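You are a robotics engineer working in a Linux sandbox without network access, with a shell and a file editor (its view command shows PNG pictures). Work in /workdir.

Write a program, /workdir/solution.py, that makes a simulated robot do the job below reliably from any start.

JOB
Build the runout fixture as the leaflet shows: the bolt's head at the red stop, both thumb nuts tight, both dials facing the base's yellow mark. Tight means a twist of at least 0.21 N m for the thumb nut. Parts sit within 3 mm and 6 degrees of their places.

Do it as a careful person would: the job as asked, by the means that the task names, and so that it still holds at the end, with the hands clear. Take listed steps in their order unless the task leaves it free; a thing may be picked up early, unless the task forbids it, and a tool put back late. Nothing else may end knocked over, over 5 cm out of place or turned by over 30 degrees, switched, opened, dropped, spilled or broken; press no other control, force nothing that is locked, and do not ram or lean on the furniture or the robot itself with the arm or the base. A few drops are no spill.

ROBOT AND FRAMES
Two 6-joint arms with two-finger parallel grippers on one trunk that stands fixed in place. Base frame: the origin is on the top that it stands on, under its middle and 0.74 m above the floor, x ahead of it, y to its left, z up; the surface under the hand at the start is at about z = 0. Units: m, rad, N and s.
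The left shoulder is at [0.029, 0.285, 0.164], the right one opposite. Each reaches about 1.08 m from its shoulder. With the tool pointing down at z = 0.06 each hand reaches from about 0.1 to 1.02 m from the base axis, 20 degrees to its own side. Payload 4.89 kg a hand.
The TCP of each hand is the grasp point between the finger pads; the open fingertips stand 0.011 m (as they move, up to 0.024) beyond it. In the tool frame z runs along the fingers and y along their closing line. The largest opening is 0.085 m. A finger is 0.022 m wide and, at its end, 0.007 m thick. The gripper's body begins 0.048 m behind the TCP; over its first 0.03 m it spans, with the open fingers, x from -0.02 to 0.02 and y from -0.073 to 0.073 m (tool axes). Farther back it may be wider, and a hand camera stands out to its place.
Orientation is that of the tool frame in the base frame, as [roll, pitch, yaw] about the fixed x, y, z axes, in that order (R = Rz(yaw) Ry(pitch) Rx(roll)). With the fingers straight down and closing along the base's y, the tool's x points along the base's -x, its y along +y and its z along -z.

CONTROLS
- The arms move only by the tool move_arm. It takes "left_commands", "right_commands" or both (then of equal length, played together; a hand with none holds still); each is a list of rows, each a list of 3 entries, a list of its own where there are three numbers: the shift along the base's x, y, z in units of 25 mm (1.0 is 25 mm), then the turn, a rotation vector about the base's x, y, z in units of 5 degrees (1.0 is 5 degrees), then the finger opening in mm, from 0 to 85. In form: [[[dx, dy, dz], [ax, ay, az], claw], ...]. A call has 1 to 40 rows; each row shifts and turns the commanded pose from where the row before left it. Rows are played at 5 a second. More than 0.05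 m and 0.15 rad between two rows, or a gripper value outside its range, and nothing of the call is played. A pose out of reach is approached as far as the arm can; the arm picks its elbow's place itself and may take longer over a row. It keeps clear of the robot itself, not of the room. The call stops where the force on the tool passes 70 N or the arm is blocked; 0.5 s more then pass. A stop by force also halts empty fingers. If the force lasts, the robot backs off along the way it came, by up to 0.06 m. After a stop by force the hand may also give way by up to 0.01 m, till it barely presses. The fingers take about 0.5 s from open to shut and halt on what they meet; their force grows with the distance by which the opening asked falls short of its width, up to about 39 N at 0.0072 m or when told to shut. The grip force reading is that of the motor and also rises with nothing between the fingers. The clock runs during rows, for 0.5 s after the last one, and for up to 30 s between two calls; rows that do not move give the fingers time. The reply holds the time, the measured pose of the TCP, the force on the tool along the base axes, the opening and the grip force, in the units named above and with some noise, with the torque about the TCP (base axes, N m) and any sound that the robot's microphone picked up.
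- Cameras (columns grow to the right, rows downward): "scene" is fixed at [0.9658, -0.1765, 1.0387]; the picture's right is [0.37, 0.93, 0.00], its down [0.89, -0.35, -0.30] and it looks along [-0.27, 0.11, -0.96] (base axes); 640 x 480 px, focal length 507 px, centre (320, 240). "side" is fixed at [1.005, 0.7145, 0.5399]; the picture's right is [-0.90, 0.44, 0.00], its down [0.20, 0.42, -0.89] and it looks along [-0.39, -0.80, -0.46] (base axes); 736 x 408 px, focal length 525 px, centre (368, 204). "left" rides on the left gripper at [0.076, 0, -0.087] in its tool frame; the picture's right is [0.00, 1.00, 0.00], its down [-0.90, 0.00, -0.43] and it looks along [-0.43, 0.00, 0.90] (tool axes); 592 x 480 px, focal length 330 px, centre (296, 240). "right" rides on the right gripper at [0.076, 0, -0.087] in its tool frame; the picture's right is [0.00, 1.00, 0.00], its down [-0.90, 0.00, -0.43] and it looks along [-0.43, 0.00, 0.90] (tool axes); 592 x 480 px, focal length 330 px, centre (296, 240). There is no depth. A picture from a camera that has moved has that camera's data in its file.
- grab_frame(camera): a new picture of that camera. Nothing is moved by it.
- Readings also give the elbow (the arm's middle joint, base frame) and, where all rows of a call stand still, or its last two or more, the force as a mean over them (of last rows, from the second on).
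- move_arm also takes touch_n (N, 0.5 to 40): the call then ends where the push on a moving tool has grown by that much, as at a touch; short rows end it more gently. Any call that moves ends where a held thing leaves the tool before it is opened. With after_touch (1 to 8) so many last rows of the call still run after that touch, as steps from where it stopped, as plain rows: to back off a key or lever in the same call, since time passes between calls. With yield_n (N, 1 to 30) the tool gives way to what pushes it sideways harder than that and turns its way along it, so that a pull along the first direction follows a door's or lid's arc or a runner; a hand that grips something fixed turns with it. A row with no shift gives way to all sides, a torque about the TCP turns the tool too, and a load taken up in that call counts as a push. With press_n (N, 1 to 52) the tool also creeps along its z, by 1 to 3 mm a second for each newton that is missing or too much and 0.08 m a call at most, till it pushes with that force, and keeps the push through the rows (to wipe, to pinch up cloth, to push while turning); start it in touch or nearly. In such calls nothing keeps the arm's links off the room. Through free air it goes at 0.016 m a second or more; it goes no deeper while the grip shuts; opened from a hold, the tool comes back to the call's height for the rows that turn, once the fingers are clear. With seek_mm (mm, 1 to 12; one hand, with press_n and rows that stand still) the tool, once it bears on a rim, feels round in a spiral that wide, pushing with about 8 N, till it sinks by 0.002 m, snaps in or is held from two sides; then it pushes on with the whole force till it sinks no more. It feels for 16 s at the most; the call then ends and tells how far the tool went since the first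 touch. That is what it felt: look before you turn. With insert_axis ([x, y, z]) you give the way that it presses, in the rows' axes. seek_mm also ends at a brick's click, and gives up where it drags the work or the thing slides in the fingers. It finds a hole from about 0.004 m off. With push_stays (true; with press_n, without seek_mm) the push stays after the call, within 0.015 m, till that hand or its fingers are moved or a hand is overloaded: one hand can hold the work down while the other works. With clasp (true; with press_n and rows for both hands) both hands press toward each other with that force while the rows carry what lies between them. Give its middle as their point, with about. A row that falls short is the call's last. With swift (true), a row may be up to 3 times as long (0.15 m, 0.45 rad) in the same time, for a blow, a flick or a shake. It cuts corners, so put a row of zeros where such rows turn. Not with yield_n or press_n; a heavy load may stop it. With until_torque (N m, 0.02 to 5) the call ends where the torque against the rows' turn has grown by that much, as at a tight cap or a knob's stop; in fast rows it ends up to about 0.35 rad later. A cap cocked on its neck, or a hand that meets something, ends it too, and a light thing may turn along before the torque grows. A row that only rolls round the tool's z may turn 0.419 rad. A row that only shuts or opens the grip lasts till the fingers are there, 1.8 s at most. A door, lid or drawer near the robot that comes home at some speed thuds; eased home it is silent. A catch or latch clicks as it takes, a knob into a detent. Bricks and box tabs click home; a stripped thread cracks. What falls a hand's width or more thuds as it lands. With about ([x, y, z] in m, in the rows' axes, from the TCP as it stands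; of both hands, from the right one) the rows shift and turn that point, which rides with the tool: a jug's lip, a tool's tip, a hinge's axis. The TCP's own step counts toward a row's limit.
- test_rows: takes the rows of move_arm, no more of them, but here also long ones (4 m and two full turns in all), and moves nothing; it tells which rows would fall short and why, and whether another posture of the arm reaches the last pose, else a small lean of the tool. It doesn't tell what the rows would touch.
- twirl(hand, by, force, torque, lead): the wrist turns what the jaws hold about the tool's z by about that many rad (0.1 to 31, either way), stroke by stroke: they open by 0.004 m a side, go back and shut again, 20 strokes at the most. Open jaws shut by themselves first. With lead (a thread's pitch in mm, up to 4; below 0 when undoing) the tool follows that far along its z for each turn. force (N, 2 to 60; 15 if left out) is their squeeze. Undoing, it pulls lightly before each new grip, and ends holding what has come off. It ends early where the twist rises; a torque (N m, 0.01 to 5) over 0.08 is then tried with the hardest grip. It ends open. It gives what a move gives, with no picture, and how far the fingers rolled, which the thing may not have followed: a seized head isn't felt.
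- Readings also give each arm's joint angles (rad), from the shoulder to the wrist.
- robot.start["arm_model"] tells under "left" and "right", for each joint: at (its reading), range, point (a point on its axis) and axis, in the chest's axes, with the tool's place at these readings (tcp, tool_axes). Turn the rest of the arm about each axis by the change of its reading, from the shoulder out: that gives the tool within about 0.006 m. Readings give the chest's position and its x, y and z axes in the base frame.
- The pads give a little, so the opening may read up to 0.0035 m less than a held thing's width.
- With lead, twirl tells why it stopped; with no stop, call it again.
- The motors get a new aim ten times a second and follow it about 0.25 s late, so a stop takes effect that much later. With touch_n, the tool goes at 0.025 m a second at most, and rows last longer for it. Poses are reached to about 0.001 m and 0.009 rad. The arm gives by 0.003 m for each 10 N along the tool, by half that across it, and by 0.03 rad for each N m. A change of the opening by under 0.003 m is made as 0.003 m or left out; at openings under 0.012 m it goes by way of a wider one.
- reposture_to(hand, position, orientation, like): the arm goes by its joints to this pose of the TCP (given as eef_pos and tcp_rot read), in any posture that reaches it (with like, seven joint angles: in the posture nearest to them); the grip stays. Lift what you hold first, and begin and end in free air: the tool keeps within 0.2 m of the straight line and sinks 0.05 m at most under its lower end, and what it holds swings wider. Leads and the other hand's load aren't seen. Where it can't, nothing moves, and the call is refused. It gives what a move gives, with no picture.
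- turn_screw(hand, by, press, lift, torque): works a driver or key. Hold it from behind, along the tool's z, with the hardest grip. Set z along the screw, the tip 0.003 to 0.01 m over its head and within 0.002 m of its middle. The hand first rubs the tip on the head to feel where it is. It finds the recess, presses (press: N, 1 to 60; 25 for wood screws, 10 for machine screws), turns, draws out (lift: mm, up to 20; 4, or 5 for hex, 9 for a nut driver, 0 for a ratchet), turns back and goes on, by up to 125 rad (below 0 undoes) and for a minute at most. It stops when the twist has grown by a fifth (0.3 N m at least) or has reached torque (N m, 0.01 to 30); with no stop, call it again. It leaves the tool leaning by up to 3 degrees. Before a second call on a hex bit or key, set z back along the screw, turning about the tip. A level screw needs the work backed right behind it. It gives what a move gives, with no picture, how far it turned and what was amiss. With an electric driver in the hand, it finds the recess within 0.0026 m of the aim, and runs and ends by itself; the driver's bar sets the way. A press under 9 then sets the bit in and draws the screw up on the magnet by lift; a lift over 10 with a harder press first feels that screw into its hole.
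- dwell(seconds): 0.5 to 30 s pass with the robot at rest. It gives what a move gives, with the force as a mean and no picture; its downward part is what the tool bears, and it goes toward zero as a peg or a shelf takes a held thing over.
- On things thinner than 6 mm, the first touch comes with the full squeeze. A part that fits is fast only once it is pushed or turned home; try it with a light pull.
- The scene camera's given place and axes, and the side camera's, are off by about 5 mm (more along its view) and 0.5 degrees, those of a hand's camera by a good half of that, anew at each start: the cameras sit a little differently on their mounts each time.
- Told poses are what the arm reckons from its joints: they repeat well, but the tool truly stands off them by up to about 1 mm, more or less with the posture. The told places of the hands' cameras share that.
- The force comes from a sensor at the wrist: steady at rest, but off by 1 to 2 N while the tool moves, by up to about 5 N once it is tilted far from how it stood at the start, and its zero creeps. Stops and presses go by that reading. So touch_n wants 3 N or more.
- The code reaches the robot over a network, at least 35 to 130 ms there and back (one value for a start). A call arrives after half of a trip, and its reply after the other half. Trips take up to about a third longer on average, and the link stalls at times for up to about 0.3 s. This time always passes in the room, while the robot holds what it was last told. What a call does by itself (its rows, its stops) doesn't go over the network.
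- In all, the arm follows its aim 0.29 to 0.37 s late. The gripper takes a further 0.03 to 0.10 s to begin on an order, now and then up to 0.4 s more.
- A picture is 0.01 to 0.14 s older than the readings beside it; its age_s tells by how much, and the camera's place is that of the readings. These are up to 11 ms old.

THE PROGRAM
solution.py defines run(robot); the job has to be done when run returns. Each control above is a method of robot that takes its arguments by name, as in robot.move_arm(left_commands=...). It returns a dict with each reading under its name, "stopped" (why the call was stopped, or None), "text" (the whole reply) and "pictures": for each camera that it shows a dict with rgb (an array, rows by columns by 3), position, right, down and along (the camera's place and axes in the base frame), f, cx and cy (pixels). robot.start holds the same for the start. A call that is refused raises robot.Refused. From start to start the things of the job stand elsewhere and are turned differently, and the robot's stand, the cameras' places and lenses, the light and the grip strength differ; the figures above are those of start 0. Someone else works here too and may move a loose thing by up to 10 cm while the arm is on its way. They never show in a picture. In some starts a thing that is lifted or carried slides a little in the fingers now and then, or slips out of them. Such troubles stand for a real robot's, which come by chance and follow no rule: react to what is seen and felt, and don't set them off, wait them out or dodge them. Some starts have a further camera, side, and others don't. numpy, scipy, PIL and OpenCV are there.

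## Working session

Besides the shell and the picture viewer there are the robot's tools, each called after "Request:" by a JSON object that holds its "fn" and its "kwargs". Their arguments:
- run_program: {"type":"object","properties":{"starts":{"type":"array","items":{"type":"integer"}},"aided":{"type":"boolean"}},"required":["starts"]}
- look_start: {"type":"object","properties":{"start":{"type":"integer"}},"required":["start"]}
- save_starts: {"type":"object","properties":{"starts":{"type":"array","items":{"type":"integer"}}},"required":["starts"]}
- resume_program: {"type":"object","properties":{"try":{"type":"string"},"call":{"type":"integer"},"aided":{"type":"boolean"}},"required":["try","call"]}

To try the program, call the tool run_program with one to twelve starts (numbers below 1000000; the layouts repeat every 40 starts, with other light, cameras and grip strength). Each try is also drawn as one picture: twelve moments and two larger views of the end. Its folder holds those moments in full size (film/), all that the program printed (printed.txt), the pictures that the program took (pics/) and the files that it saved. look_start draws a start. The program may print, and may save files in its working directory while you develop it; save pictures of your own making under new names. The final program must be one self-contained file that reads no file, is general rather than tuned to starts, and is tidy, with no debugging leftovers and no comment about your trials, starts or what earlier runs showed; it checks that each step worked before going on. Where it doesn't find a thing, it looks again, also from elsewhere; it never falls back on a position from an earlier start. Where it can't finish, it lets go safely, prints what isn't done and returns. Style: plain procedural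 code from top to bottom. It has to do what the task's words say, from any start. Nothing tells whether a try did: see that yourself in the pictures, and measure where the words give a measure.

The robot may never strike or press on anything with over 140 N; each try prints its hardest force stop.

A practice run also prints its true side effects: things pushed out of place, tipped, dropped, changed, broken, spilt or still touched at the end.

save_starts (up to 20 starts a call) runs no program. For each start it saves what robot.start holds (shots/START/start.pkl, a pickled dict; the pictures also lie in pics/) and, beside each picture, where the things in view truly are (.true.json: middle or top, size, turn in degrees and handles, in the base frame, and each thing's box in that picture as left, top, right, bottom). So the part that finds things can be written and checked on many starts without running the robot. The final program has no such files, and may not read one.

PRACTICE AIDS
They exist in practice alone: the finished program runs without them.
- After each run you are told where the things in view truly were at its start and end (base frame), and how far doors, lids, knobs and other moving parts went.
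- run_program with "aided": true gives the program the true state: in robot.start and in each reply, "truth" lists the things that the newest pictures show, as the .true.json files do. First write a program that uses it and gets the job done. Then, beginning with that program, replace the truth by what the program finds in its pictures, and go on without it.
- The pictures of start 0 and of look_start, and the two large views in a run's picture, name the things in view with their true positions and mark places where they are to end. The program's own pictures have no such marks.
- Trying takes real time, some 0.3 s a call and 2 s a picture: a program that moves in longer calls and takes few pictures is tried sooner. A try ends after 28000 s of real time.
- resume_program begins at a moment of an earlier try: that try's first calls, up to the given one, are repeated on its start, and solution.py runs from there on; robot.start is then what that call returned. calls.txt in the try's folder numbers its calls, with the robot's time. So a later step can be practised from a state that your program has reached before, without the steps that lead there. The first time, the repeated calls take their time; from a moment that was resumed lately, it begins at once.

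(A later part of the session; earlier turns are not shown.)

```bash
cd /workdir; cat src/a_head.py src/b_geom.py src/c_parts.py
```

```text
"""Builds the runout fixture: dowels, risers, vee blocks, stop, bolt, columns, bridge, washers, thumb nuts, dials.

Every part is a small solid model. The hand cameras find a part by fitting its edges in several pictures, a height map
of the bench decides how it can be gripped and carried, and every step is checked by feel and by sight.
Lengths are in metres, except in the tables of shapes, which are in millimetres.
"""
from functools import lru_cache
from types import SimpleNamespace as Record

import cv2
import numpy as np
from scipy.spatial import cKDTree
from scipy.spatial.transform import Rotation

MM = 0.001
EYE = np.eye(4)
X, Y, Z = np.eye(3)


class Trouble(Exception):
    """A step did not work and may be tried again."""


class Stuck(Exception):
    """The job cannot be finished."""


# ---------------------------------------------------------------- frames and solids

def frame(at=(0, 0, 0), turn=(0, 0, 0)):
    """A 4x4 pose from a position and a rotation vector."""
    pose = np.eye(4)
    pose[:3, :3] = Rotation.from_rotvec(turn).as_matrix()
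    pose[:3, 3] = at
    return pose


def shift(x, y, z):
    """A shift in millimetres."""
    return frame(np.array([x, y, z]) * MM)


def spin(axis, degrees):
    return frame(turn=np.radians(degrees) * np.asarray(axis, float))


def moved(pose, by=(0, 0, 0), turn=(0, 0, 0)):
    """The pose turned about its own origin and shifted, both along the outer axes."""
    result = frame(pose[:3, 3] + by, turn)
    result[:3, :3] = result[:3, :3] @ pose[:3, :3]
    return result


def gap(start, end):
    """The shift and the rotation vector that lead from one pose to another."""
    return end[:3, 3] - start[:3, 3], Rotation.from_matrix(end[:3, :3] @ start[:3, :3].T).as_rotvec()


def apply(pose, points):
    return points @ pose[:3, :3].T + pose[:3, 3]


def inverse(pose):
    return np.linalg.inv(pose)


def norm(vectors):
    return np.linalg.norm(vectors, axis=-1)


def unit(vectors):
    return vectors / (norm(vectors)[..., None] + 1e-12)


def degrees_between(a, b):
    return np.degrees(np.arccos(np.clip(unit(a) @ unit(b), -1, 1)))


def steps(low, high, most):
    return np.linspace(low, high, int(np.ceil((high - low) / most)) + 1)


def lattice(*axes):
    return np.stack(np.meshgrid(*axes, indexing="ij"), -1).reshape(-1, len(axes))


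def rectangle(length, width, x=0, y=0):
    return np.array([[1, -1], [1, 1], [-1, 1], [-1, -1]]) * [length / 2, width / 2] + [x, y]


def circle(diameter, x=0, y=0, sides=24):
    angle = np.arange(sides) * 2 * np.pi / sides
    return np.c_[np.cos(angle), np.sin(angle)] * diameter * 0.502 + [x, y]


def edge_samples(a, b, one, other, smooth, pitch):
    """Points along an edge; each row holds place, direction, the two face normals and whether it is rounded."""
    count = max(1, round(norm(b - a) / pitch))
    points = a + (np.arange(count)[:, None] + 0.5) / count * (b - a)
    return np.c_[points * MM, np.tile(np.r_[unit(b - a), one, other, smooth], (count, 1))]


def placed_edges(edges, place):
    turned = edges[:, 3:12].reshape(-1, 3) @ place[:3, :3].T
    return np.c_[apply(place, edges[:, :3]), turned.reshape(-1, 9), edges[:, 12]]


def prism(outline, low, high, place=EYE, pitch=2.5, skin=1.5):
    """A convex solid: an anticlockwise outline drawn along z. With many sides it counts as round."""
    outline = np.asarray(outline, float)
    foot, top = (np.c_[outline, np.full(len(outline), z)] for z in (low, high))
    sides = unit(np.cross(np.roll(foot, -1, 0) - foot, Z))
    edges, points = [], []
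    for i, side in enumerate(sides):
        j = (i + 1) % len(sides)
        edges += [edge_samples(foot[i], foot[j], side, -Z, 0, pitch), edge_samples(top[i], top[j], side, Z, 0, pitch),
                  edge_samples(foot[j], top[j], side, sides[j], len(sides) > 8, pitch)]
        length = norm(foot[j] - foot[i])
        wall = lattice(steps(0, length, skin), steps(0, high - low, skin))
        points.append(foot[i] + wall[:, :1] / length * (foot[j] - foot[i]) + wall[:, 1:] * Z)
    offsets = (sides * foot).sum(1)
    cap = lattice(*(steps(a, b, skin) for a, b in zip(outline.min(0), outline.max(0))), [low, high])
    points.append(cap[(cap @ sides.T <= offsets + 1e-6).all(1)])
    normals = np.vstack([sides, Z, -Z]) @ place[:3, :3].T
    return Record(normals=normals, offsets=np.r_[offsets, high, -low] * MM + normals @ place[:3, 3],
                  edges=placed_edges(np.vstack(edges), place), skin=apply(place, np.vstack(points) * MM),
                  corners=apply(place, np.vstack([foot, top]) * MM))


def block(xs, ys, zs, **options):
    return prism(rectangle(abs(xs[1] - xs[0]), abs(ys[1] - ys[0]), np.mean(xs), np.mean(ys)), *sorted(zs), **options)


def mark(outline, z, facing=1, place=EYE, pitch=2.5):
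    """The rim of a hole or a label on a flat face."""
    points = np.c_[outline, np.full(len(outline), z)]
    edges = [edge_samples(a, b, facing * Z, facing * Z, 0, pitch) for a, b in zip(points, np.roll(points, -1, 0))]
    return placed_edges(np.vstack(edges), place)


def depth_in(solid, points):
    return (solid.offsets - points @ solid.normals.T).min(-1)


def shape(solids, marks=()):
    """Solids joined into one model, without the edges that lie in the joints."""
    edges = list(marks)
    for solid in solids:
        own = solid.edges
        keep = np.ones(len(own), bool)
        for other in solids:
            if other is not solid:
                for side in (-1, 1):
                    keep &= depth_in(other, own[:, :3] + side * 0.2 * MM * unit(own[:, 6:9] - own[:, 9:12])) < 0
        edges.append(own[keep])
    skin = np.vstack([solid.skin for solid in solids])
    return Record(solids=solids, edges=np.vstack(edges), skin=skin, radius=norm(skin).max(),
                  corners=np.vstack([solid.corners for solid in solids]))


def screened(points, eye, solids):
    """Which of the points are hidden from the eye by one of the solids."""
    hidden = np.zeros(len(points), bool)
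    for solid in solids:
        near = solid.offsets - 0.25 * MM - points @ solid.normals.T
        far = solid.offsets - 0.25 * MM - solid.normals @ eye
        crossing = near / (near - far + 1e-12)
        enter = np.where(near < 0, np.where(far < 0, 2, crossing), 0).max(1)
        leave = np.where(far < 0, crossing, 1).min(1)
        hidden |= enter < leave
    return hidden


# ---------------------------------------------------------------- the kit

ALONG_X = spin(Y, 90) @ spin(Z, 90)
ALONG_Y = spin(X, -90)
MAT_TOP, BASE_TOP = 10, 30


def rod(diameter, low, high, x=0, y=0, place=EYE, **options):
    return prism(circle(diameter, x, y, 24 if diameter > 15 else 16), low, high, place, **options)


def holes(diameter, places, z, facing=1):
    return [mark(circle(diameter, x, y, 24 if diameter > 15 else 16), z, facing) for x, y in places]


def through_holes(diameter, places, half):
    return holes(diameter, places, half) + holes(diameter, places, -half, -1)


def ring(outer, inner, height):
    return shape([rod(outer, 0, height)], holes(inner, [(0, 0)], height))


PAIR = [(0, -20), (0, 20)]
BASE = shape([block((-45, 45), (-155, 155), (MAT_TOP, BASE_TOP))],
             holes(13.4, [(20, 62), (-20, 62), (20, -62), (-20, -62), (0, -100)], BASE_TOP)
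             + [mark(rectangle(21.6, 21.6, 0, y), BASE_TOP) for y in (-130, 130)])
DOWEL = shape([rod(12, -15.7, 15.7), rod(9.6, -17, 17)])
RISER = shape([block((-15, 15), (-32, 32), (-6, 6))], through_holes(13.7, PAIR, 6))
VEE = shape([prism([(0, -14), (32, -14), (32, 14), (14.5, 14), (0, -0.5)], -15, 15, ALONG_X),
             prism([(0, -14), (0, -0.5), (-14.5, 14), (-32, 14), (-32, -14)], -15, 15, ALONG_X)],
            holes(13.7, PAIR, -14, -1))
VEE.edges = VEE.edges[(abs(VEE.edges[:, 3]) < 0.9) | (abs(VEE.edges[:, 1]) > MM)]
VEE.edges[(abs(VEE.edges[:, 3]) > 0.9) & (abs(VEE.edges[:, 1]) < 20 * MM), 12] = 1
STOP = shape([rod(14, -20, 31.2), rod(12.4, -32, 32)])
BOLT = shape([rod(15.7, -75, 83.3, place=ALONG_Y), rod(12, 83.3, 85, place=ALONG_Y), rod(22, -85, -84.2, place=ALONG_Y),
              prism(circle(27.4, sides=6), -84.2, -75.6, ALONG_Y)])
COLUMN = shape([block((-10, 10), (-10, 10), (-55, 27)), rod(10, 27, 53.5), rod(8.4, 53.5, 55)])
BRIDGE = shape([block((-15, 15), (-145, 145), (-6, 6))],
               through_holes(11, [(0, -130), (0, 130)], 6) + through_holes(8.7, [(0, -33), (0, 33)], 6))
WASHER = shape([rod(26, -2, 2)], through_holes(11, [(0, 0)], 2))
NUT = shape([rod(28, -3, 8), rod(18, -8, -3)], through_holes(11.5, [(0, 0)], 8))
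DIAL = shape([rod(*step, place=ALONG_X) for step in ((49.7, -9, -8), (51.8, -8, 6), (53.8, 6, 8.8), (47.3, 8.8, 10.6))]
             + [rod(7, 25.5, 35), rod(11.6, -31, -25.5), rod(8, -48.7, -31), rod(4, -67, -48.7)])
STEM = Record(solids=DIAL.solids, radius=DIAL.radius, edges=DIAL.edges[norm(DIAL.edges[:, 1:3]) > 27.5 * MM])
POST = ring(22, 9, 40)
LEAN = spin(Y, -28)
LEAFLET = shape([block((-3, 0), (-211, 211), (0, 303), place=LEAN)], [mark(rectangle(398, 302, 0, 151), 0, 1, LEAN @ ALONG_X)])
LEAFLET.edges = LEAFLET.edges[apply(inverse(LEAN), LEAFLET.edges[:, :3])[:, 0] > -MM]

# The mat and its holders, in the bench frame: the base's middle at table height, x toward its yellow mark.
MAT = (-73, 213), (-358, 358)
RINGS = [(x, -195) for x in (-5, 55, 115, 175)]
POSTS = [(-15, 225), (-15, 315)]
SOCKETS = [(100, 197), (170, 197)]
PEGS = [(100, 265), (170, 265)]
HOLDERS = ([(shape([block(*MAT, (0, MAT_TOP))]), EYE), (BASE, EYE)]
           + [(ring(22, 14, 10), shift(x, y, MAT_TOP)) for x, y in RINGS + [(-35, -262)]]
           + [(POST, shift(x, y, MAT_TOP)) for x, y in POSTS]
           + [(shape([block((-16, 16), (-16, 16), (0, 14))]), shift(x, y, MAT_TOP)) for x, y in SOCKETS]
           + [(shape([rod(18, 0, 8), rod(9, 8, 12)]), shift(x, y, MAT_TOP)) for x, y in PEGS]
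           + [(shape([block((-22, 22), (-6, 6), (0, 14))]), shift(105, y, MAT_TOP)) for y in (-87, 87)]
           + [(shape([block((-15, 15), (-6, 6), (0, 15))]), shift(175, y, MAT_TOP)) for y in (-48, 48)])


def hold(place, width, across, up, cost=0):
    """A place for the pads: they close along the place's y and should cover the patch in its x and z."""
    return Record(place=place, width=width, cost=cost, patch=apply(place, lattice(steps(*across, 2), [0], steps(*up, 1)) * MM))


def kind(model, count, sure, rests, fold, flips, holds, homes=()):
    """sure: the least score of a true fit. rests: the model's axes that point up when it lies still. fold: how many
    turns about z look alike (24: round). flips: whether it is the same upside down. homes: its places in holders."""
    turns = [spin(Z, 360 * k / fold) for k in range(fold)]
    return Record(model=model, count=count, sure=sure, rests=rests, round=fold == 24, turns=turns, holds=holds,
                  homes=homes, alike=turns + [spin(Y, 180) @ turn for turn in turns if flips])


CROSS = spin(Z, 90)
KINDS = {
    "bridge": kind(BRIDGE, 1, 0.4, [Z], 2, True, [hold(CROSS, 30, (-11, 11), (-5, 6))], [shift(105, 0, 24)]),
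    "bolt": kind(BOLT, 1, 0.3, [Z], 1, True, [hold(CROSS, 16, (-11, 11), (-6, 6))], [shift(175, 0, 26)]),
    "column": kind(COLUMN, 2, 0.3, [Z, X], 4, False, [hold(EYE, 20, (-10, 10), (3, 27))],
                   [shift(x, y, 65) for x, y in SOCKETS]),
    "stop": kind(STOP, 1, 0.35, [Z, X], 24, False, [hold(EYE, 14, (0, 0), (12, 32)), hold(ALONG_Y, 64, (-4, 4), (-4, 4), 2)],
                 [shift(-35, -262, 42)]),
    "washer": kind(WASHER, 2, 0.38, [Z], 24, True, [hold(EYE, 26, (0, 0), (-3.5, 2))], [shift(x, y, 20) for x, y in PEGS]),
    "dial": kind(DIAL, 2, 0.3, [X, -X], 1, False, [hold(shift(0.6, 0, 0) @ CROSS, 19, (-11, 11), (-4, 24), -1), hold(EYE, 8, (-5, 5), (-50, -36), 4)]
                 + [hold(spin(X, turn), 54, (-9, 9), (-2, 2), (turn / 50) ** 2) for turn in range(-45, 46, 15)],
                 [shift(x, y, 81) @ spin(Z, yaw) for x, y in POSTS for yaw in range(0, 180, 15)]),
    "riser": kind(RISER, 2, 0.4, [Z, X], 2, True, [hold(CROSS, 30, (-11, 11), (-3.5, 6)), hold(EYE, 64, (-11, 11), (-3.5, 6))]),
    "vee": kind(VEE, 2, 0.33, [Z, X, -Z, Y], 2, False, [hold(CROSS, 30, (-11, 11), (-10, 0)), hold(EYE, 64, (-11, 11), (-6, 12))]),
    "nut": kind(NUT, 2, 0.36, [Z, X, -Z], 24, False, [hold(EYE, 28, (0, 0), (-3, 8))]),
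    "dowel": kind(DOWEL, 4, 0.27, [Z, X], 24, True, [hold(EYE, 12, (0, 0), (1, 16)), hold(ALONG_Y, 34, (-4, 4), (-4, 4), 2)],
                  [shift(x, y, 27) for x, y in RINGS]),
}
LOOK_ALIKE = {"vee": [spin(Y, turn) for turn in (-20, 20, 90, 180, 270)],
              "nut": [spin(Y, 180), spin(Y, 180) @ shift(0, 0, -5)],
              "column": [shift(0, 0, z) @ spin(Y, turn) for z in (-28, 0, 28) for turn in (0, 180)],
              "dial": [spin(X, turn) for turn in range(6, 360, 6)] + [spin(a, turn) for a in (Y, Z) for turn in (-12, 12)]}

# The leaflet's steps in their order, each with the pose in which the part is to end.
STEPS = ([("dowel", shift(x, y, 35)) for y in (-62, 62) for x in (-20, 20)]
         + [("riser", shift(0, y, 36) @ CROSS) for y in (-62, 62)]
         + [("vee", shift(0, y, 56) @ CROSS) for y in (-62, 62)]
         + [("stop", shift(0, -100, 50)), ("bolt", shift(0, -7.7, 67))]
         + [("column", shift(0, y, 73)) for y in (-130, 130)]
         + [("bridge", shift(0, 0, 106))]
         + [("washer", shift(0, y, 114)) for y in (-130, 130)]
         + [("nut", shift(0, y, 124)) for y in (-130, 130)]
         + [("dial", shift(0, y, 143)) for y in (-33, 33)])
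```

```bash
cd /workdir; cat src/d_see.py src/e_find.py
```

```text
# ---------------------------------------------------------------- fitting models to pictures

def make_view(picture, pose, blinds=()):
    """A picture with its camera pose, its colour slopes and the solids of the hand that block the sight."""
    image = cv2.GaussianBlur(picture["rgb"].astype(np.float32), (0, 0), 0.6)
    level = cv2.GaussianBlur(image.mean(2), (0, 0), 4)[..., None] + 25
    view = Record(rgb=picture["rgb"], pose=pose, f=picture["f"], centre=np.array([picture["cx"], picture["cy"]]) - 0.5,
                  slopes=[cv2.Sobel(image, -1, *order, scale=1 / 8) / level for order in ((1, 0), (0, 1))],
                  open=np.zeros(image.shape[:2], np.uint8))
    view.open[4:-4, 4:-4] = 1
    for outline in blinds:
        cv2.fillConvexPoly(view.open, cv2.convexHull(np.int32(view.f * outline + view.centre)), 0)
    return view


def project(view, points):
    local = (points - view.pose[:3, 3]) @ view.pose[:3, :3]
    return view.f * local[..., :2] / np.maximum(local[..., 2:], 0.01) + view.centre


def pixel_values(image, pixels):
    column, row = np.moveaxis(np.rint(pixels).astype(int), -1, 0)
    return image[np.clip(row, 0, image.shape[0] - 1), np.clip(column, 0, image.shape[1] - 1)]


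def visible_edges(view, model, pose, others=()):
    """The model's edge points that the camera can see, in the outer frame."""
    eye = apply(inverse(pose), view.pose[:3, 3])
    edges = model.edges
    ray = unit(eye - edges[:, :3])
    one, other = (ray * edges[:, 6:9]).sum(1), (ray * edges[:, 9:12]).sum(1)
    edges = edges[np.where(edges[:, 12] > 0, one * other < 0, np.maximum(one, other) > 0.05)]
    edges = placed_edges(edges[~screened(edges[:, :3], eye, model.solids)], pose)
    edges = edges[pixel_values(view.open, project(view, edges[:, :3])) > 0]
    for thing in others:
        back = inverse(thing.pose)
        edges = edges[~screened(apply(back, edges[:, :3]), apply(back, view.pose[:3, 3]), thing.model.solids)]
    return edges


def match_edges(view, edges, reach):
    """For each edge point: how its pixel moves across the edge per metre, how far off the nearest picture edge is,
    and how clear that is (0 to 1)."""
    points = edges[:, :3]
    pixels = project(view, points)
    along = unit(project(view, points + 0.1 * MM * edges[:, 3:6]) - pixels)
    across = along[:, ::-1] * [1, -1]
    offsets = np.arange(-np.ceil(4 * reach) - 1, np.ceil(4 * reach) + 2) / 2
    probes = (pixels[:, None] + offsets[:, None] * across[:, None]).astype(np.float32)
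    right, down = (cv2.remap(slope, probes, None, cv2.INTER_CUBIC) for slope in view.slopes)
    strength = (norm(right * across[:, None, :1] + down * across[:, None, 1:])
                - 0.8 * norm(right * along[:, None, :1] + down * along[:, None, 1:]))
    middle = np.maximum(strength[:, 1:-1], 0)
    peaks = (middle >= strength[:, :-2]) & (middle > strength[:, 2:])
    worth = peaks * middle / (middle + 0.08) * np.exp(-0.5 * (offsets[1:-1] / reach) ** 2)
    best = worth.argmax(1)
    a, b, c = (strength[np.arange(len(best)), best + k] for k in range(3))
    miss = offsets[best + 1] + 0.5 * np.clip(0.5 * (a - c) / (a - 2 * b + c - 1e-9), -1, 1)
    depth = (points - view.pose[:3, 3]) @ view.pose[:3, 2]
    pull = np.c_[view.f * across, -(across * (pixels - view.centre)).sum(1)] / depth[:, None]
    return pull @ view.pose[:3, :3].T, miss, worth.max(1)


def robust_step(rows, misses, worth, reach, stiffness):
    """The least-squares step that explains the misses, with far-off matches counting little."""
    step = np.zeros(rows.shape[1])
    for _ in range(4):
        weighted = rows.T * worth / (1 + (2 * (misses - rows @ step) / reach) ** 2)
        step = np.linalg.solve(weighted @ rows + np.diag(stiffness), weighted @ misses)
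    return step


def fit(model, pose, views, others=(), reaches=(4, 3, 2, 1.5, 1, 1), freedom=np.eye(6)):
    """Moves the model onto the pictures' edges, along the given mixtures of shift and turn.
    Returns the pose and a score from 0 to 1."""
    score = 0
    for reach in reaches:
        matches = []
        for view in views:
            edges = visible_edges(view, model, pose, others)
            if len(edges):
                pull, miss, worth = match_edges(view, edges, reach)
                matches.append(np.c_[pull, np.cross(edges[:, :3] - pose[:3, 3], pull), miss, worth])
        if not matches:
            return pose, 0
        matches = np.vstack(matches)
        stiffness = freedom ** 2 @ np.repeat([1, model.radius ** 2], 3) / (1.5 * MM) ** 2
        step = robust_step(matches[:, :6] @ freedom.T, matches[:, 6], matches[:, 7], reach, stiffness) @ freedom
        pose = moved(pose, step[:3], step[3:])
        score = matches[:, 7].sum() / (len(matches) + 10)
    return pose, score


def snapshot(view, model, pose, others):
    """A model made of the edges that this picture shows clearly, just where it shows them."""
    edges = visible_edges(view, model, pose, others)
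    if len(edges):
        pull, miss, worth = match_edges(view, edges, 2)
        edges[:, :3] += pull * (miss / (pull ** 2).sum(1))[:, None]
        edges[:, 6:] = np.r_[-view.pose[:3, 2], -view.pose[:3, 2], 0]
        edges = edges[worth > 0.25]
    return Record(edges=placed_edges(edges, inverse(pose)), solids=[], radius=model.radius)


def calibrate(views, tools, mount, base):
    """Fits the camera's place on the hand and the base's place, given the tool poses of views of the base."""
    for reach in (10, 8, 6, 4, 3, 2, 1.5, 1, 1):
        matches = []
        for view, tool in zip(views, tools):
            view.pose = tool @ mount
            edges = visible_edges(view, BASE, base)
            edges = edges[edges[:, 2] > base[2, 3] + (BASE_TOP - 0.5) * MM]
            pull, miss, worth = match_edges(view, edges, reach)
            camera = [-part @ tool[:3, :3] for part in (pull, np.cross(edges[:, :3] - view.pose[:3, 3], pull))]
            matches.append(np.c_[np.hstack(camera), pull, np.cross(edges[:, :3] - base[:3, 3], pull)[:, 2], miss, worth])
        matches = np.vstack(matches)
        step = robust_step(matches[:, :10], matches[:, 10], matches[:, 11], reach, np.full(10, 1e3))
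        mount, base = moved(mount, step[:3], step[3:6]), moved(base, step[6:9], step[9] * Z)
    return mount, base, matches[:, 11].mean()


# ---------------------------------------------------------------- searching for models

CELL = 2.5 * MM
BINS = 8


def edge_pixels(view, known):
    """Rays through the picture's edge points that the known things do not explain, rays through points a little
    farther along those edges, and their clearness."""
    explained = 1 - view.open
    for other in known:
        column, row = np.rint(project(view, visible_edges(view, other.model, other.pose)[:, :3])).astype(int).T
        explained[row, column] = 1
        if other.model is LEAFLET:
            cv2.fillConvexPoly(explained, cv2.convexHull(np.int32(project(view, apply(other.pose, LEAFLET.corners)))), 1)
    explained = cv2.dilate(explained, np.ones((5, 5), np.uint8))
    right, down = view.slopes
    xx, xy, yy = (cv2.GaussianBlur((a * b).sum(2), (0, 0), 0.7) for a, b in ((right, right), (right, down), (down, down)))
    strength = np.hypot(xx - yy, 2 * xy) ** 0.5
    row, column = np.nonzero((strength > 0.025) & (explained == 0))
    angle = np.arctan2(2 * xy[row, column], (xx - yy)[row, column]) / 2
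    pixels, across, strength_here = np.c_[column, row], np.c_[np.cos(angle), np.sin(angle)], strength[row, column]
    ridge = strength_here >= np.maximum(pixel_values(strength, pixels + across), pixel_values(strength, pixels - across))
    rays = [np.c_[(p[ridge] - view.centre) / view.f, np.ones(ridge.sum())] @ view.pose[:3, :3].T
            for p in (pixels, pixels + across[:, ::-1] * [1, -1])]
    return rays[0], rays[1], (strength_here / (strength_here + 0.08))[ridge]


def direction_bin(vectors):
    return np.arctan2(vectors[:, 1], vectors[:, 0]) / np.pi * BINS


def edge_volume(views, low, high, top, known=()):
    """For each height, direction and place: how well the pictures agree on a level edge there (0 to 255)."""
    size = np.ceil((high - low) / CELL).astype(int)
    cells = lattice(*map(np.arange, size)) * CELL + low
    rays = [edge_pixels(view, known) for view in views]
    volume = np.zeros((int(top / CELL) + 1, BINS, *size), np.uint8)
    for layer in range(len(volume)):
        total, seen = np.zeros((*size, BINS), np.float32), np.full(len(cells), 0.5, np.float32)
        for view, (first, second, worth) in zip(views, rays):
            eye = view.pose[:3, 3]
            here, ahead = (eye[:2] + (layer * CELL - eye[2]) * ray[:, :2] / ray[:, 2:] for ray in (first, second))
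            index = np.rint((here - low) / CELL).astype(int)
            inside = ((index >= 0) & (index < size)).all(1) & (first[:, 2] < 0)
            direction = np.floor(direction_bin(ahead - here)[inside]).astype(int)
            votes = np.zeros_like(total)
            for turn in (0, 1):
                np.maximum.at(votes, (*index[inside].T, (direction + turn) % BINS), worth[inside])
            total += votes + cv2.dilate(votes, np.ones((3, 3), np.uint8))
            seen += pixel_values(view.open, project(view, np.c_[cells, np.full(len(cells), layer * CELL)]))
        volume[layer] = np.moveaxis(total * 127 / seen.reshape(*size, 1), 2, 0)
    return volume


def template(model, pose):
    """The volume's cells, from the model's middle, where its edges show from above."""
    edges = placed_edges(model.edges, pose)
    one, other = edges[:, 8], edges[:, 11]
    edges = edges[np.where(edges[:, 12] > 0, one * other < 0, np.maximum(one, other) > 0.3) & (abs(edges[:, 5]) < 0.75)]
    back = inverse(pose)
    edges = edges[~screened(apply(back, edges[:, :3]), apply(back, Z), model.solids)]
    edges = edges[::len(edges) // 60 + 1]
    return np.rint([edges[:, 2] / CELL, direction_bin(edges[:, 3:5]), *edges[:, :2].T / CELL]).astype(int)


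def search(model, attitudes, volume, low, count):
    """The best places for the model in any of the attitudes (poses that fix its turn and height)."""
    rim = int(model.radius / CELL) + 2
    size = volume.shape[2:]
    windows = np.lib.stride_tricks.sliding_window_view(np.pad(volume, [(0, 0), (0, 0), (rim, rim), (rim, rim)]), size, (2, 3))
    best, choice = np.zeros(size, np.float32), np.zeros(size, int)
    for number, attitude in enumerate(attitudes):
        layer, direction, x, y = template(model, attitude)
        keep = layer < len(volume)
        score = windows[layer[keep], direction[keep] % BINS, x[keep] + rim, y[keep] + rim].sum(0, np.uint16)
        score = score * np.float32(1 / (keep.sum() + 4))
        choice[score > best] = number
        np.maximum(best, score, out=best)
    peaks = np.argwhere(best == cv2.dilate(best, np.ones((5, 5), np.uint8)))
    peaks = peaks[np.argsort(-best[tuple(peaks.T)])[:count]]
    return [moved(attitudes[choice[tuple(peak)]], np.r_[low + peak * CELL, 0]) for peak in peaks]


# ---------------------------------------------------------------- telling what lies where

FLAT = np.eye(6)[[0, 1, 5]]
UNDER_MAT = block(*MAT, (-100, MAT_TOP), pitch=999, skin=999)
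NUDGES = [nudge for axis in (X, Y, Z, -X, -Y, -Z) for nudge in (frame(3 * MM * axis), spin(axis, 8), spin(axis, 24))]
TABLE_LOW, TABLE_HIGH = np.array([-0.26, -0.52]), np.array([0.30, 0.52])


def thing(name, model, pose, state):
    """state: fixed (not a part), loose, held, or set (in its final place)."""
    return Record(name=name, model=model, pose=pose, state=state, tight=False)


def near(things, point, reach, but=None):
    return [t for t in things if t is not but and t.state != "held" and norm(t.pose[:3, 3] - point) < reach + t.model.radius]


def views_of(views, point, most=7):
    showing = [view for view in views if pixel_values(view.open, project(view, point))]
    return sorted(showing, key=lambda view: norm(view.pose[:3, 3] - point))[:most]


def turn_between(start, end):
    axis = np.cross(start, end)
    return np.radians(degrees_between(start, end)) * (unit(axis) if norm(axis) > 1e-6 else Y)


def resting(model, pose, floor):
    """The pose moved up or down till the model's lowest point is at the floor's height."""
    return moved(pose, (floor * MM - apply(pose, model.corners)[:, 2].min()) * Z)


def attitudes(sort, rest, tilts, floors):
    """The ways in which a part can lie on floors of these heights with that axis up, level or leaning."""
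    poses = []
    for tilt in tilts if sort.model.radius < 0.08 else (0,):
        ways = 1 if not tilt else 2 if sort.round else round(0.4 * tilt)
        for way in range(ways):
            lean = spin(Y, tilt) @ spin(Z, 360 * way / ways) @ frame(turn=turn_between(rest, Z))
            step = 360 if sort.round and lean[2, 2] ** 2 > 0.99 else min(15, 0.4 / sort.model.radius)
            poses += [resting(sort.model, spin(Z, yaw) @ lean, floor) for yaw in np.arange(0, 360, step) for floor in floors]
    return poses


def levelled(sort, pose):
    """The nearest pose in which the part sits in a holder or lies flat, or None."""
    for home in sort.homes:
        if norm(home[:3, 3] - pose[:3, 3]) < 4 * MM and abs(pose[2, 2]) > 0.95:
            pose = moved(pose, turn=turn_between(pose[:3, 2], np.sign(pose[2, 2]) * Z))
            return moved(pose, (home[2, 3] - pose[2, 3]) * Z)
    ups = [pose[:3, :3] @ turn[:3, :3] @ rest for rest in sort.rests for turn in sort.alike]
    if sort.round and len(sort.rests) > 1:
        ups.append(unit(Z - pose[2, 2] * pose[:3, 2]))
    up = max(ups, key=lambda axis: axis[2])
    pose = moved(pose, turn=turn_between(up, Z))
    flat = min((resting(sort.model, pose, floor) for floor in (0, MAT_TOP, BASE_TOP)), key=lambda p: abs(p[2, 3] - pose[2, 3]))
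    return flat if degrees_between(up, Z) < 20 and abs(flat[2, 3] - pose[2, 3]) < 3 * MM else None


def dial_side(pose, views):
    """Above zero where the views say that the dial's printed face is where the pose has it, below zero where not."""
    votes = 0
    disc = np.vstack([circle(diameter, sides=60) for diameter in range(4, 44, 2)]) * MM
    for view in views:
        facing = unit(view.pose[:3, 3] - pose[:3, 3]) @ pose[:3, 0]
        pixels = project(view, apply(pose, np.c_[np.full(len(disc), np.sign(facing) * 9.5 * MM), disc]))
        if abs(facing) > 0.4 and pixel_values(view.open, pixels).mean() > 0.9:
            colours = pixel_values(cv2.GaussianBlur(view.rgb, (0, 0), 0.8), pixels).astype(float)
            red = (colours[:, 0] - colours[:, 1]) / (colours.mean(1) + 25)
            needle = np.clip((np.percentile(red, 99.5) - np.median(red)) / 0.035 - 1, -1, 2)
            votes += facing * (needle + np.clip((np.median(colours) - 170) / 100, -0.7, 0.7))
    return votes


def sunk(model, pose):
    """How deep the model reaches into the table or the mat."""
    corners = apply(pose, model.corners)
    return max(-corners[:, 2].min(), depth_in(UNDER_MAT, corners).max())


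def may_lean(model, pose, others):
    """Whether the model is at the mat's edge or touches one of the other things."""
    points = apply(pose, model.skin[::5])
    inland = depth_in(UNDER_MAT, points * [1, 1, 0] - 0.05 * Z)
    return (inland.min() < 2 * MM and inland.max() > -2 * MM
            or any(depth_in(solid, apply(inverse(t.pose), points)).max() > -2.5 * MM for t in others for solid in t.model.solids))


def best_fit(model, guesses, views, others=(), **options):
    return max((fit(model, guess, views, others, **options) for guess in guesses), key=lambda found: found[1])


def fit_part(name, pose, views, things, thorough=False):
    """Fits a part near a guess. Poses that reach into the table or the mat count less, and a level pose is taken
    where it explains the pictures about as well as a leaning one."""
    sort, nudges = KINDS[name], NUDGES if thorough else []
    views = views_of(views, pose[:3, 3])
    others = [t for t in near(things, pose[:3, 3], sort.model.radius + 0.04) if t.model is not HOLDERS[0][0]]

    def best(guesses, **options):
        fits = [fit(sort.model, guess, views, others, **options) for guess in guesses]
        return max(((p, s - np.clip(30 * (sunk(sort.model, p) - MM), 0, 0.15)) for p, s in fits), key=lambda found: found[1])

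    pose, score = best([pose], reaches=(6,) * thorough + (4, 3, 2, 1.5, 1, 1))
    for _ in range(4 if thorough else 2 * (name in LOOK_ALIKE and score > sort.sure - 0.1)):
        rivals = sorted((pose @ other for other in LOOK_ALIKE.get(name, ())), key=lambda p: -fit(sort.model, p, views, (), (2,))[1])
        rival, rival_score = best(rivals[:5] + [pose @ nudge for nudge in nudges])
        if rival_score < score + 0.003:
            break
        pose, score = rival, rival_score
    if name == "dial" and dial_side(pose, views) < 0:
        pose, score = best([pose @ spin(Z, 180) @ nudge for nudge in [EYE] + nudges])
    flat = levelled(sort, pose)
    if flat is not None:
        flat, flat_score = best([shift(*by, 0) @ flat for by in lattice(*[(-1.5, 0, 1.5) if thorough else (0,)] * 2)], freedom=FLAT)
        if flat_score > score - (0.05 if may_lean(sort.model, pose, others) else 0.12):
            pose, score = flat, max(score, flat_score)
    if sort.round and abs(pose[2, 2]) < 0.9999:
        level = unit(np.cross(Z, pose[:3, 2]))
        pose[:3, :2] = np.c_[np.cross(level, pose[:3, 2]), level]
    return pose, score


def is_started(pose, seat):
    """Whether a part at this pose is in line with a seat and in it, though perhaps not all the way."""
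    by = gap(seat, pose)[0]
    return norm(by[:2]) < 3 * MM and -3 * MM < by[2] < 10.5 * MM


def overlaps(name, pose, things):
    """Whether a part at this pose would reach into the table or into a known thing, its own seat aside."""
    sort = KINDS[name]
    points = apply(pose, sort.model.skin[::7])
    seats = [*sort.homes, *(goal for step, goal in STEPS if step == name)]
    seated = any(is_started(pose, seat) for seat in seats)
    inside = points[:, 2] < -3 * MM
    for other in near(things, pose[:3, 3], sort.model.radius):
        if other.state == "loose" or other.name == name or not seated:
            local = apply(inverse(other.pose), points)
            for solid in other.model.solids:
                inside |= depth_in(solid, local) > (-MM if other.model is LEAFLET else 1.5 * MM)
            if other.state != "fixed" and norm(other.pose[:3, 3] - pose[:3, 3]) < 8 * MM:
                return True
    return inside.mean() > 0.04


def others_than(job, part):
    return [t for t in job.things if t is not part]


def forget(job, part, why):
    """Strikes a part off the map, so that it is looked for again, and believed less readily at the same spot."""
    job.things = others_than(job, part)
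    job.doubted.append(part)
    job.searches = [(part.pose[:3, 3], 60), (None, 0.03), (part.pose[:3, 3], 15)]
    return Trouble(f"the {part.name} {why}")


def missing(job, name):
    return KINDS[name].count - sum(t.name == name for t in job.things)


def accept(job, guesses, views, surer):
    """Adds the guesses that fit best as loose parts, while parts of their kind are missing."""
    fits = [(name, *fit_part(name, pose, views, job.things)) for name, pose in guesses if not overlaps(name, pose, job.things)]
    doubts = [KINDS[name].sure - score + 0.03 * sum(t.name == name and norm(gap(t.pose, pose)[0]) < 8 * MM for t in job.doubted)
              for name, pose, score in fits]
    for (name, pose, _), doubt in sorted(zip(fits, doubts), key=lambda pair: pair[1]):
        if doubt < -surer and missing(job, name) and not overlaps(name, pose, job.things):
            note("found", name, pose, pose, KINDS[name].sure - doubt)  # dev
            job.things.append(thing(name, KINDS[name].model, pose, "loose"))


def identify(job, views, low=TABLE_LOW, high=TABLE_HIGH, floors=(0, MAT_TOP)):
    """Looks in the views for the parts whose place is not known: in their holders and places first, then anywhere."""
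    begun = STEPS[:sum(t.state == "set" for t in job.things) + 2]
    likely = [(name, home) for name, sort in KINDS.items() for home in sort.homes] + begun
    accept(job, [(name, pose) for name, pose in likely if missing(job, name)], views, 0.08)
    for tilts, surer in ((0,), 0.08), ((0, 15, 30, 45), 0):
        wanted = [name for name in KINDS if missing(job, name)]
        if wanted:
            volume = edge_volume(views, low, high, 0.06 + max(floors) * MM, [t for t in job.things if t.state != "held"])
            accept(job, [(name, pose) for name in wanted for rest in KINDS[name].rests for pose in
                         search(KINDS[name].model, attitudes(KINDS[name], rest, tilts, floors), volume, low, 16)], views, surer)


def find_base(view):
    low, high = np.array([0.25, -0.4]), np.array([0.75, 0.4])
    volume = edge_volume([view], low, high, 0.035)
    guesses = search(BASE, [spin(Z, yaw) for yaw in range(-30, 31, 2)], volume, low, 5)
    return best_fit(BASE, guesses, [view], freedom=FLAT)


def find_leaflet(views):
    low, high = np.array([-0.2, -0.15]), np.array([-0.06, 0.15])
    guesses = search(LEAFLET, [spin(Z, yaw) for yaw in range(-15, 16)], edge_volume(views, low, high, 0.1), low, 6)
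    pose, _ = best_fit(LEAFLET, guesses, views, freedom=FLAT)
    return best_fit(LEAFLET, [pose @ shift(0, y, 0) for y in range(-30, 31, 6)], views, freedom=np.eye(6)[[0, 1, 4, 5]])[0]


def find_clutter(views):
    """Points that fill the big, brightly coloured things beside the mat, such as cloths."""
    xs, ys, zs = steps(-0.45, 0.3, 0.01), steps(-0.8, 0.8, 0.01), steps(0.01, 0.14, 0.01)
    points = lattice(xs, ys, zs)
    border = lattice(steps(-0.05, 0.2, 0.01), [-0.38, 0.38], [0])
    colours = [cv2.cvtColor(cv2.medianBlur(view.rgb, 7), cv2.COLOR_RGB2HSV).astype(int) for view in views]
    wood = np.median(np.concatenate([pixel_values(hsv, project(view, border))[pixel_values(view.open, project(view, border)) > 0, 0]
                                     for view, hsv in zip(views, colours)]))
    votes, seen = np.zeros((2, len(points)))
    for view, hsv in zip(views, colours):
        vivid = (abs((hsv[..., 0] - wood + 90) % 180 - 90) > 5) & (hsv[..., 1] > 85)
        pixels = project(view, points)
        seen += pixel_values(view.open, pixels)
        votes += pixel_values(view.open * vivid, pixels)
    full = (votes >= np.maximum(2, 0.7 * seen)) & (abs(points[:, 1]) > MAT[1][1] * MM - 0.05)
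    full = np.logical_and.accumulate(full.reshape(len(xs), len(ys), len(zs)), 2)
    full &= cv2.morphologyEx(np.uint8(full[..., 0]), cv2.MORPH_OPEN, np.ones((5, 5), np.uint8))[..., None] > 0
    return points[full.ravel()]
```

```bash
cd /workdir; cat src/f_room.py src/g_move.py
```

```text
# ---------------------------------------------------------------- room for the hand and the arm

MAP_LOW, MAP_SIZE = np.array([-0.5, -0.85]), (950, 1700)
MARGINS = (12, 6, 3, 1)


def map_cells(points):
    index = np.clip(np.rint((points[:, :2] - MAP_LOW) / MM).astype(int), 0, np.array(MAP_SIZE) - 1)
    return index[:, 0], index[:, 1]


def room_map(job, *without):
    """The height of the bench at each millimetre, with the things on it widened by each of the margins."""
    heights = np.zeros(MAP_SIZE, np.float32)
    if len(job.clutter):
        np.maximum.at(heights, map_cells(job.clutter), job.clutter[:, 2])
        heights = cv2.dilate(heights, np.ones((11, 11), np.uint8))
    for other in job.things:
        if other.state != "held" and not any(other is t for t in without):
            points = apply(other.pose, other.model.skin)
            np.maximum.at(heights, map_cells(points), points[:, 2].astype(np.float32))
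    wide = {m: cv2.dilate(heights, cv2.getStructuringElement(cv2.MORPH_ELLIPSE if m > 1 else cv2.MORPH_RECT, (2 * m + 1,) * 2))
            for m in MARGINS}
    index = np.argwhere(wide[3][::6, ::6] > 0.03) * 6
    tops = np.c_[index * MM + MAP_LOW, wide[3][tuple(index.T)]]
    return Record(heights=wide, tops=cKDTree(np.vstack([tops, -Z])), shunned=job.shunned, known={})


def headroom(room, points, margin):
    """How far the points could sink before one of them touches."""
    return (points[:, 2] - room.heights[margin][map_cells(points)]).min()


def failures(room, arm, pose):
    """How often something has gone wrong with this hand at, above or below about this pose."""
    gaps = [gap(pose, other) for name, other in room.shunned if name == arm.name]
    return sum(norm(by[:2]) < 0.02 and norm(turn) < 0.35 for by, turn in gaps)


def fingertip(width):
    """How far the fingertips stand beyond the TCP at this opening, in millimetres."""
    return np.sqrt(57.5 ** 2 - (width / 2 - 5.5) ** 2) - 33


@lru_cache(None)
def fingers(opening, shut):
    """The solids that the fingers sweep between two openings (mm), in the tool frame."""
    inner, outer, tip, root = shut / 2, opening / 2, fingertip(shut), fingertip(opening)
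    link = [(inner + 1, tip - 38), (7, -85), (70, -92), (max(68, outer + 32), -62), (outer + 32, tip - 45), (outer + 14, tip - 38)]
    return [solid for side in (EYE, spin(Z, 180)) for solid in (
        block((-11, 11), (inner, outer + 7), (root - 37.5, tip), place=side, skin=2.5, pitch=99),
        block((-9, 9), (inner, outer + 14), (root - 42, tip - 6), place=side, skin=3.5, pitch=99),
        prism(cv2.convexHull(np.float32(link))[:, 0], -19, 19, side @ ALONG_X, skin=5, pitch=99))]


PALM = np.vstack([solid.skin for solid in (
    prism([(22, -48), (-22, -48), (-42, -82), (42, -82)], -20, 20, ALONG_X, skin=5), rod(78, -190, -85, skin=8),
    block((-53, -30), (-14, 14), (-122, -80), skin=5), block((35, 100), (-17, 17), (-120, -78), skin=5))])


@lru_cache(None)
def hand_points(opening, shut):
    return np.vstack([PALM] + [solid.skin for solid in fingers(opening, shut)])


def joint_frames(arm, angles):
    """How each joint has moved the rest of the arm, in the bench frame."""
    frames = [inverse(arm.bench) @ arm.chest]
    for point, axis, turn in zip(arm.points, arm.axes, angles - arm.zero):
        step = frame(turn=axis * turn)
        step[:3, 3] = point - step[:3, :3] @ point
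        frames.append(frames[-1] @ step)
    return np.array(frames[1:])


def joint_lines(arm, frames):
    return (np.einsum("nij,nj->ni", frames[:, :3, :3], arm.points) + frames[:, :3, 3],
            np.einsum("nij,nj->ni", frames[:, :3, :3], arm.axes))


def solve(arm, pose):
    """The joint angles for a tool pose in the arm's usual posture, or None."""
    angles = arm.zero.copy()
    for _ in range(30):
        frames = joint_frames(arm, angles)
        tool = frames[-1] @ arm.tool
        error = np.concatenate(gap(tool, pose))
        points, axes = joint_lines(arm, frames)
        if norm(error) < 2e-3:
            angles[-1] = (angles[-1] + np.pi) % (2 * np.pi) - np.pi
            inside = (angles > arm.ranges[:, 0] + 0.1) & (angles < arm.ranges[:, 1] - 0.1)
            return angles if (inside | (norm(axes) == 0)).all() else None
        if abs(error[3:] @ axes[-1]) > 0.5:
            angles[-1] += error[3:] @ axes[-1]
            continue
        slopes = np.c_[np.cross(axes, tool[:3, 3] - points), axes]
        step = slopes @ np.linalg.solve(slopes.T @ slopes + 1e-4 * np.eye(6), error)
        angles[:-1] = np.clip(angles + step / max(1, abs(step).max() / 0.4), *arm.ranges.T)[:-1]
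        angles[-1] += step[-1] / max(1, abs(step).max() / 0.4)
    return None


def arm_clearance(arm, room, angles):
    """The least distance from the arm's links to the table and the things on it."""
    points, axes = joint_lines(arm, joint_frames(arm, angles))
    elbow = points[3] + (points[1] - points[3]) @ axes[1] * axes[1]
    wrist = points[6] + (points[5] - points[6]) @ axes[6] * axes[6]
    shoulder = points[1] + 0.02 * unit((points[0] - points[1]) @ axes[1] * axes[1])
    links = [(shoulder, shoulder, 0.06), (points[1], elbow, 0.052), (elbow, points[3], 0.06), (points[3], points[4], 0.045),
             (points[4], points[5], 0.055), (points[5], wrist, 0.055)]
    centres = np.vstack([np.linspace(a, b, 20) for a, b, _ in links])
    return (np.minimum(room.tops.query(centres)[0], centres[:, 2] - 0.03) - np.repeat([link[2] for link in links], 20)).min()


# ---------------------------------------------------------------- moving and looking

DOWN = spin(Y, 180)
GIVE = 0.42 * MM  # how far a pressing hand stays behind its commanded pose, for each newton


def read(arm, reply):
    arm.told = frame(reply[arm.name + "_eef_pos"], Rotation.from_euler("xyz", reply[arm.name + "_tcp_rot"]).as_rotvec())
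    arm.pose = inverse(arm.bench) @ arm.told
    arm.angles = np.array(reply[arm.name + "_joint angles"])
    arm.width = reply[arm.name + "_gripper_width"] / MM
    arm.force = np.array(reply[arm.name + "_wrist_force"])
    arm.torque, arm.squeeze = np.array(reply[arm.name + "_ft_torque"]), reply[arm.name + "_grasp_force"]  # dev


def camera_pose(picture):
    return frame(picture["position"], Rotation.from_matrix(np.c_[picture["right"], picture["down"], picture["along"]]).as_rotvec())


def make_arm(start, name, side):
    """bench: the bench frame as this arm reckons it. aim: its commanded pose. mount: its camera in the tool frame."""
    model = start["arm_model"][name]
    chest = frame(start["chest position"], Rotation.from_matrix(np.transpose(start["chest axes"])).as_rotvec())
    arm = Record(name=name, side=side, bench=EYE, chest=chest, opening=85, load=None, grip=None, parked=False,
                 zero=np.array(model["at"]), ranges=np.array(model["range"]),
                 points=np.array(model["point"]), axes=np.array(model["axis"]),
                 tool=frame(model["tcp"], Rotation.from_matrix(np.transpose(model["tool_axes"])).as_rotvec()))
    read(arm, start)
    arm.aim = arm.told
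    arm.mount = arm.told_mount = inverse(arm.told) @ camera_pose(start["pictures"][name])
    return arm


def move(job, arm, poses, opening=None, stride=40, rest=0, **options):
    """Leads the tool through the poses in rows of at most `stride` mm. Returns why it stopped early, or None."""
    arm.opening = arm.opening if opening is None else opening
    arm.parked = False
    rows = []
    for pose in poses:
        by, turn = gap(arm.aim, arm.bench @ pose)
        count = int(max(norm(by) / (stride * MM), norm(turn) / 0.14)) + 1
        rows += [[(by / count / 0.025).tolist(), (np.degrees(turn) / count / 5).tolist(), float(arm.opening)]] * count
        arm.aim = arm.bench @ pose
    rows += [[[0, 0, 0], [0, 0, 0], float(arm.opening)]] * rest
    for first in range(0, len(rows), 40):
        reply = job.robot.move_arm(**{arm.name + "_commands": rows[first:first + 40]}, **options)
        read(arm, reply)
        if reply["stopped"]:
            break
    trace(job, arm, reply, rows, options)  # dev
    by, turn = gap(arm.aim, arm.told)
    adrift = reply["stopped"] or "press_n" in options or norm(by) > 4 * MM or norm(turn) > 0.03
    arm.aim = arm.told if adrift else moved(arm.aim, 0.2 * by, 0.2 * turn)
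    if "press_n" in options and not reply["stopped"]:
        arm.aim = moved(arm.aim, -GIVE * max(0, arm.force[2]) * Z)
    if arm.load and arm.width < 3:
        part, arm.load = arm.load, None
        part.pose = arm.pose @ inverse(arm.grip)
        raise forget(job, part, "slipped out of the fingers")
    if arm.load and abs(arm.width - arm.grip_width) > 4:
        arm.grip_width = arm.width
        raise Trouble(f"the {arm.load.name} has turned in the fingers")
    return reply["stopped"]


def aimed(arm):
    return inverse(arm.bench) @ arm.aim


def carried_points(arm):
    """The hand's outline, with what it holds, in the tool frame."""
    if arm.load is None:
        return hand_points(round(arm.opening), round(arm.opening))
    return np.vstack([hand_points(round(arm.width), round(arm.width)), apply(inverse(arm.grip), arm.load.model.skin[::3])])


def route(arm, room, target, points):
    """Poses that lead up, across and down to the target, just high enough for the hand and the arm to clear
    everything; none if there is no such way."""
    end, start = solve(arm, target), aimed(arm)
    if end is None:
        return []
    by = target[:3, 3] - start[:3, 3]
    count = int(max(norm(by[:2]) / 0.04, abs(end - arm.angles).max() / 0.13)) + 1
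    shares = np.arange(count + 1) / count
    path = [start] + [joint_frames(arm, arm.angles + share * (end - arm.angles))[-1] @ arm.tool for share in shares[1:-1]] + [target]
    path = [moved(pose, start[:3, 3] + share * by - pose[:3, 3]) for pose, share in zip(path, shares)]
    safe = max(pose[2, 3] - headroom(room, apply(pose, points), 12) for pose in path) + 15 * MM
    needed = min(0, *(arm_clearance(arm, room, angles) for angles in (arm.angles, end))) - 2 * MM
    for height in safe + np.arange(0, 0.3, 0.04):
        heights = np.interp(shares, (0, 1), (max(height, start[2, 3]), max(height, target[2, 3])))
        across = [moved(pose, (z - pose[2, 3]) * Z) for pose, z in zip(path, heights)]
        postures = [solve(arm, pose) for pose in across[1:-1:2]]
        if all(angles is None or arm_clearance(arm, room, angles) > needed for angles in postures):
            return across[:1] * 2 * int(height > start[2, 3]) + across[1:] + [across[-1], target] * int(height > target[2, 3])
    return []


def go(job, arm, target, opening=None, rest=0):
    points = carried_points(arm)
    if opening is not None:
        points = np.vstack([points, hand_points(opening, opening)])
    poses = route(arm, room_map(job), target, points)
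    stopped = move(job, arm, poses, opening, stride=45, rest=rest) if poses else "there is no free way"
    if stopped or norm(gap(arm.pose, target)[0]) > 5 * MM:
        job.shunned.append((arm.name, target))
        raise Trouble(f"the {arm.name} arm did not get there ({stopped or 'it fell short'})")


def park(job, arm, x=0.3, y=0.42):
    go(job, arm, inverse(arm.bench) @ frame([x, y * arm.side, 0.42]) @ DOWN)
    arm.parked = True


def travel(job, arm, target, opening=None, rest=0):
    """Takes the hand to a pose, once the other arm is out of the way."""
    for other in job.arms:
        if other is not arm and not other.parked:
            park(job, other)
    go(job, arm, target, opening, rest)


def take_view(job, arm):
    picture = job.robot.grab_frame(camera=arm.name)["pictures"][arm.name]
    told = camera_pose(picture) @ inverse(arm.told_mount)
    told[:3, 3] = arm.told[:3, 3]
    corners = [apply(inverse(arm.mount), solid.corners) for solid in fingers(round(arm.width) + 2, round(arm.width))]
    view = make_view(picture, inverse(arm.bench) @ told @ arm.mount, [c[:, :2] / np.maximum(c[:, 2:], 0.01) for c in corners])
    view.open[-50:] = 0
    view.told = told
    keep_view(job, arm, view)  # dev
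    return view


def heading(pose):
    """The tool's turn about the vertical in degrees; at zero the hand camera is on the robot's side of it."""
    return np.degrees(np.arctan2(-pose[0, 1], pose[1, 1]))


def look_from(job, arm, eye, yaw, pitch=0):
    """A view with the camera at that place, or as near to it as the hand and the arm find room; None if they don't."""
    room, points = room_map(job), hand_points(85, 0)
    pose = spin(Z, yaw) @ spin(Y, pitch) @ DOWN
    pose[:3, 3] = eye - pose[:3, :3] @ arm.mount[:3, 3]
    for _ in range(8):
        pose = moved(pose, max(0, 15 * MM - headroom(room, apply(pose, points), 12)) * Z)
        angles = solve(arm, pose)
        if angles is not None and arm_clearance(arm, room, angles) > 3 * MM and not failures(room, arm, pose):
            travel(job, arm, pose, 85, rest=1)
            return take_view(job, arm)
        pose = moved(pose, 0.025 * unit(np.array([0, 0.1 * arm.side, pose[2, 3]]) - pose[:3, 3]))
    return None


def look_at_base(job, arm, looks):
    views = []
    for yaw, pitch, distance in looks:
        ray = (spin(Z, yaw * arm.side) @ spin(Y, pitch - 15))[:3, 2]
        views.append(look_from(job, arm, BASE_TOP * MM * Z + distance * ray, yaw * arm.side, pitch))
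    return [view for view in views if view]


def calibrate_arm(arm, base_views, other_views=()):
    arm.mount, arm.bench, score = calibrate(base_views, [view.told for view in base_views], arm.mount, arm.bench)
    print("calibrated", arm.name, arm.bench[:3, 3], np.concatenate(gap(arm.told_mount, arm.mount)) * 1000, score)  # dev
    arm.pose = inverse(arm.bench) @ arm.told
    for view in [*base_views, *other_views]:
        view.pose = inverse(arm.bench) @ view.told @ arm.mount
    if score < 0.45:
        raise Stuck("the base is not seen clearly")


def sweep(job, arm, aside=0):
    """Views of this arm's half of the table: outward along the back, then inward along the front."""
    looks = ([(-0.02, y, -90) for y in steps(0.13, 0.49, 0.1)] + [(-0.08, 0.42, -30), (0.08, 0.38, 30)]
             + [(0.16, y, 90) for y in steps(0.01, 0.37, 0.1)[::-1]])
    views = [look_from(job, arm, np.array([x + aside, (y + aside) * arm.side, 0.3]), yaw * arm.side) for x, y, yaw in looks]
    return [view for view in views if view]


def survey(job):
    """Finds the base, calibrates both hand cameras on it, and finds everything else on the table."""
    views = []
    for arm in job.arms:
        if not job.things:
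            for x, y in (0.45, 0), (0.42, -0.1), (0.42, 0.1), (0.52, 0):
                base, score = find_base(look_from(job, arm, np.array([x, y, 0.47]), 0, 10))
                if score > 0.4:
                    break
            else:
                raise Stuck("the base was not found")
            for each in job.arms:
                each.bench = base
            job.things = [thing("holder", model, pose, "fixed") for model, pose in HOLDERS]
            views.append(take_view(job, arm))
            leaflet = thing("leaflet", LEAFLET, find_leaflet(views), "fixed")
            job.things.append(leaflet)
        base_views = look_at_base(job, arm, [(0, 0, 0.2), (0, 28, 0.22), (-60, 10, 0.21), (-100, -20, 0.24)])
        own = sweep(job, arm)
        base_views += look_at_base(job, arm, [(100, -20, 0.24), (60, 10, 0.21)])
        calibrate_arm(arm, base_views, own + (views if arm is job.arms[0] else []))
        views += base_views + own
        leaflet.pose = find_leaflet(views[:1] + views_of(views, leaflet.pose[:3, 3] + 0.21 * Y, 4)
                                    + views_of(views, leaflet.pose[:3, 3] - 0.21 * Y, 4))
    job.clutter = find_clutter(views)
    identify(job, views)
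```

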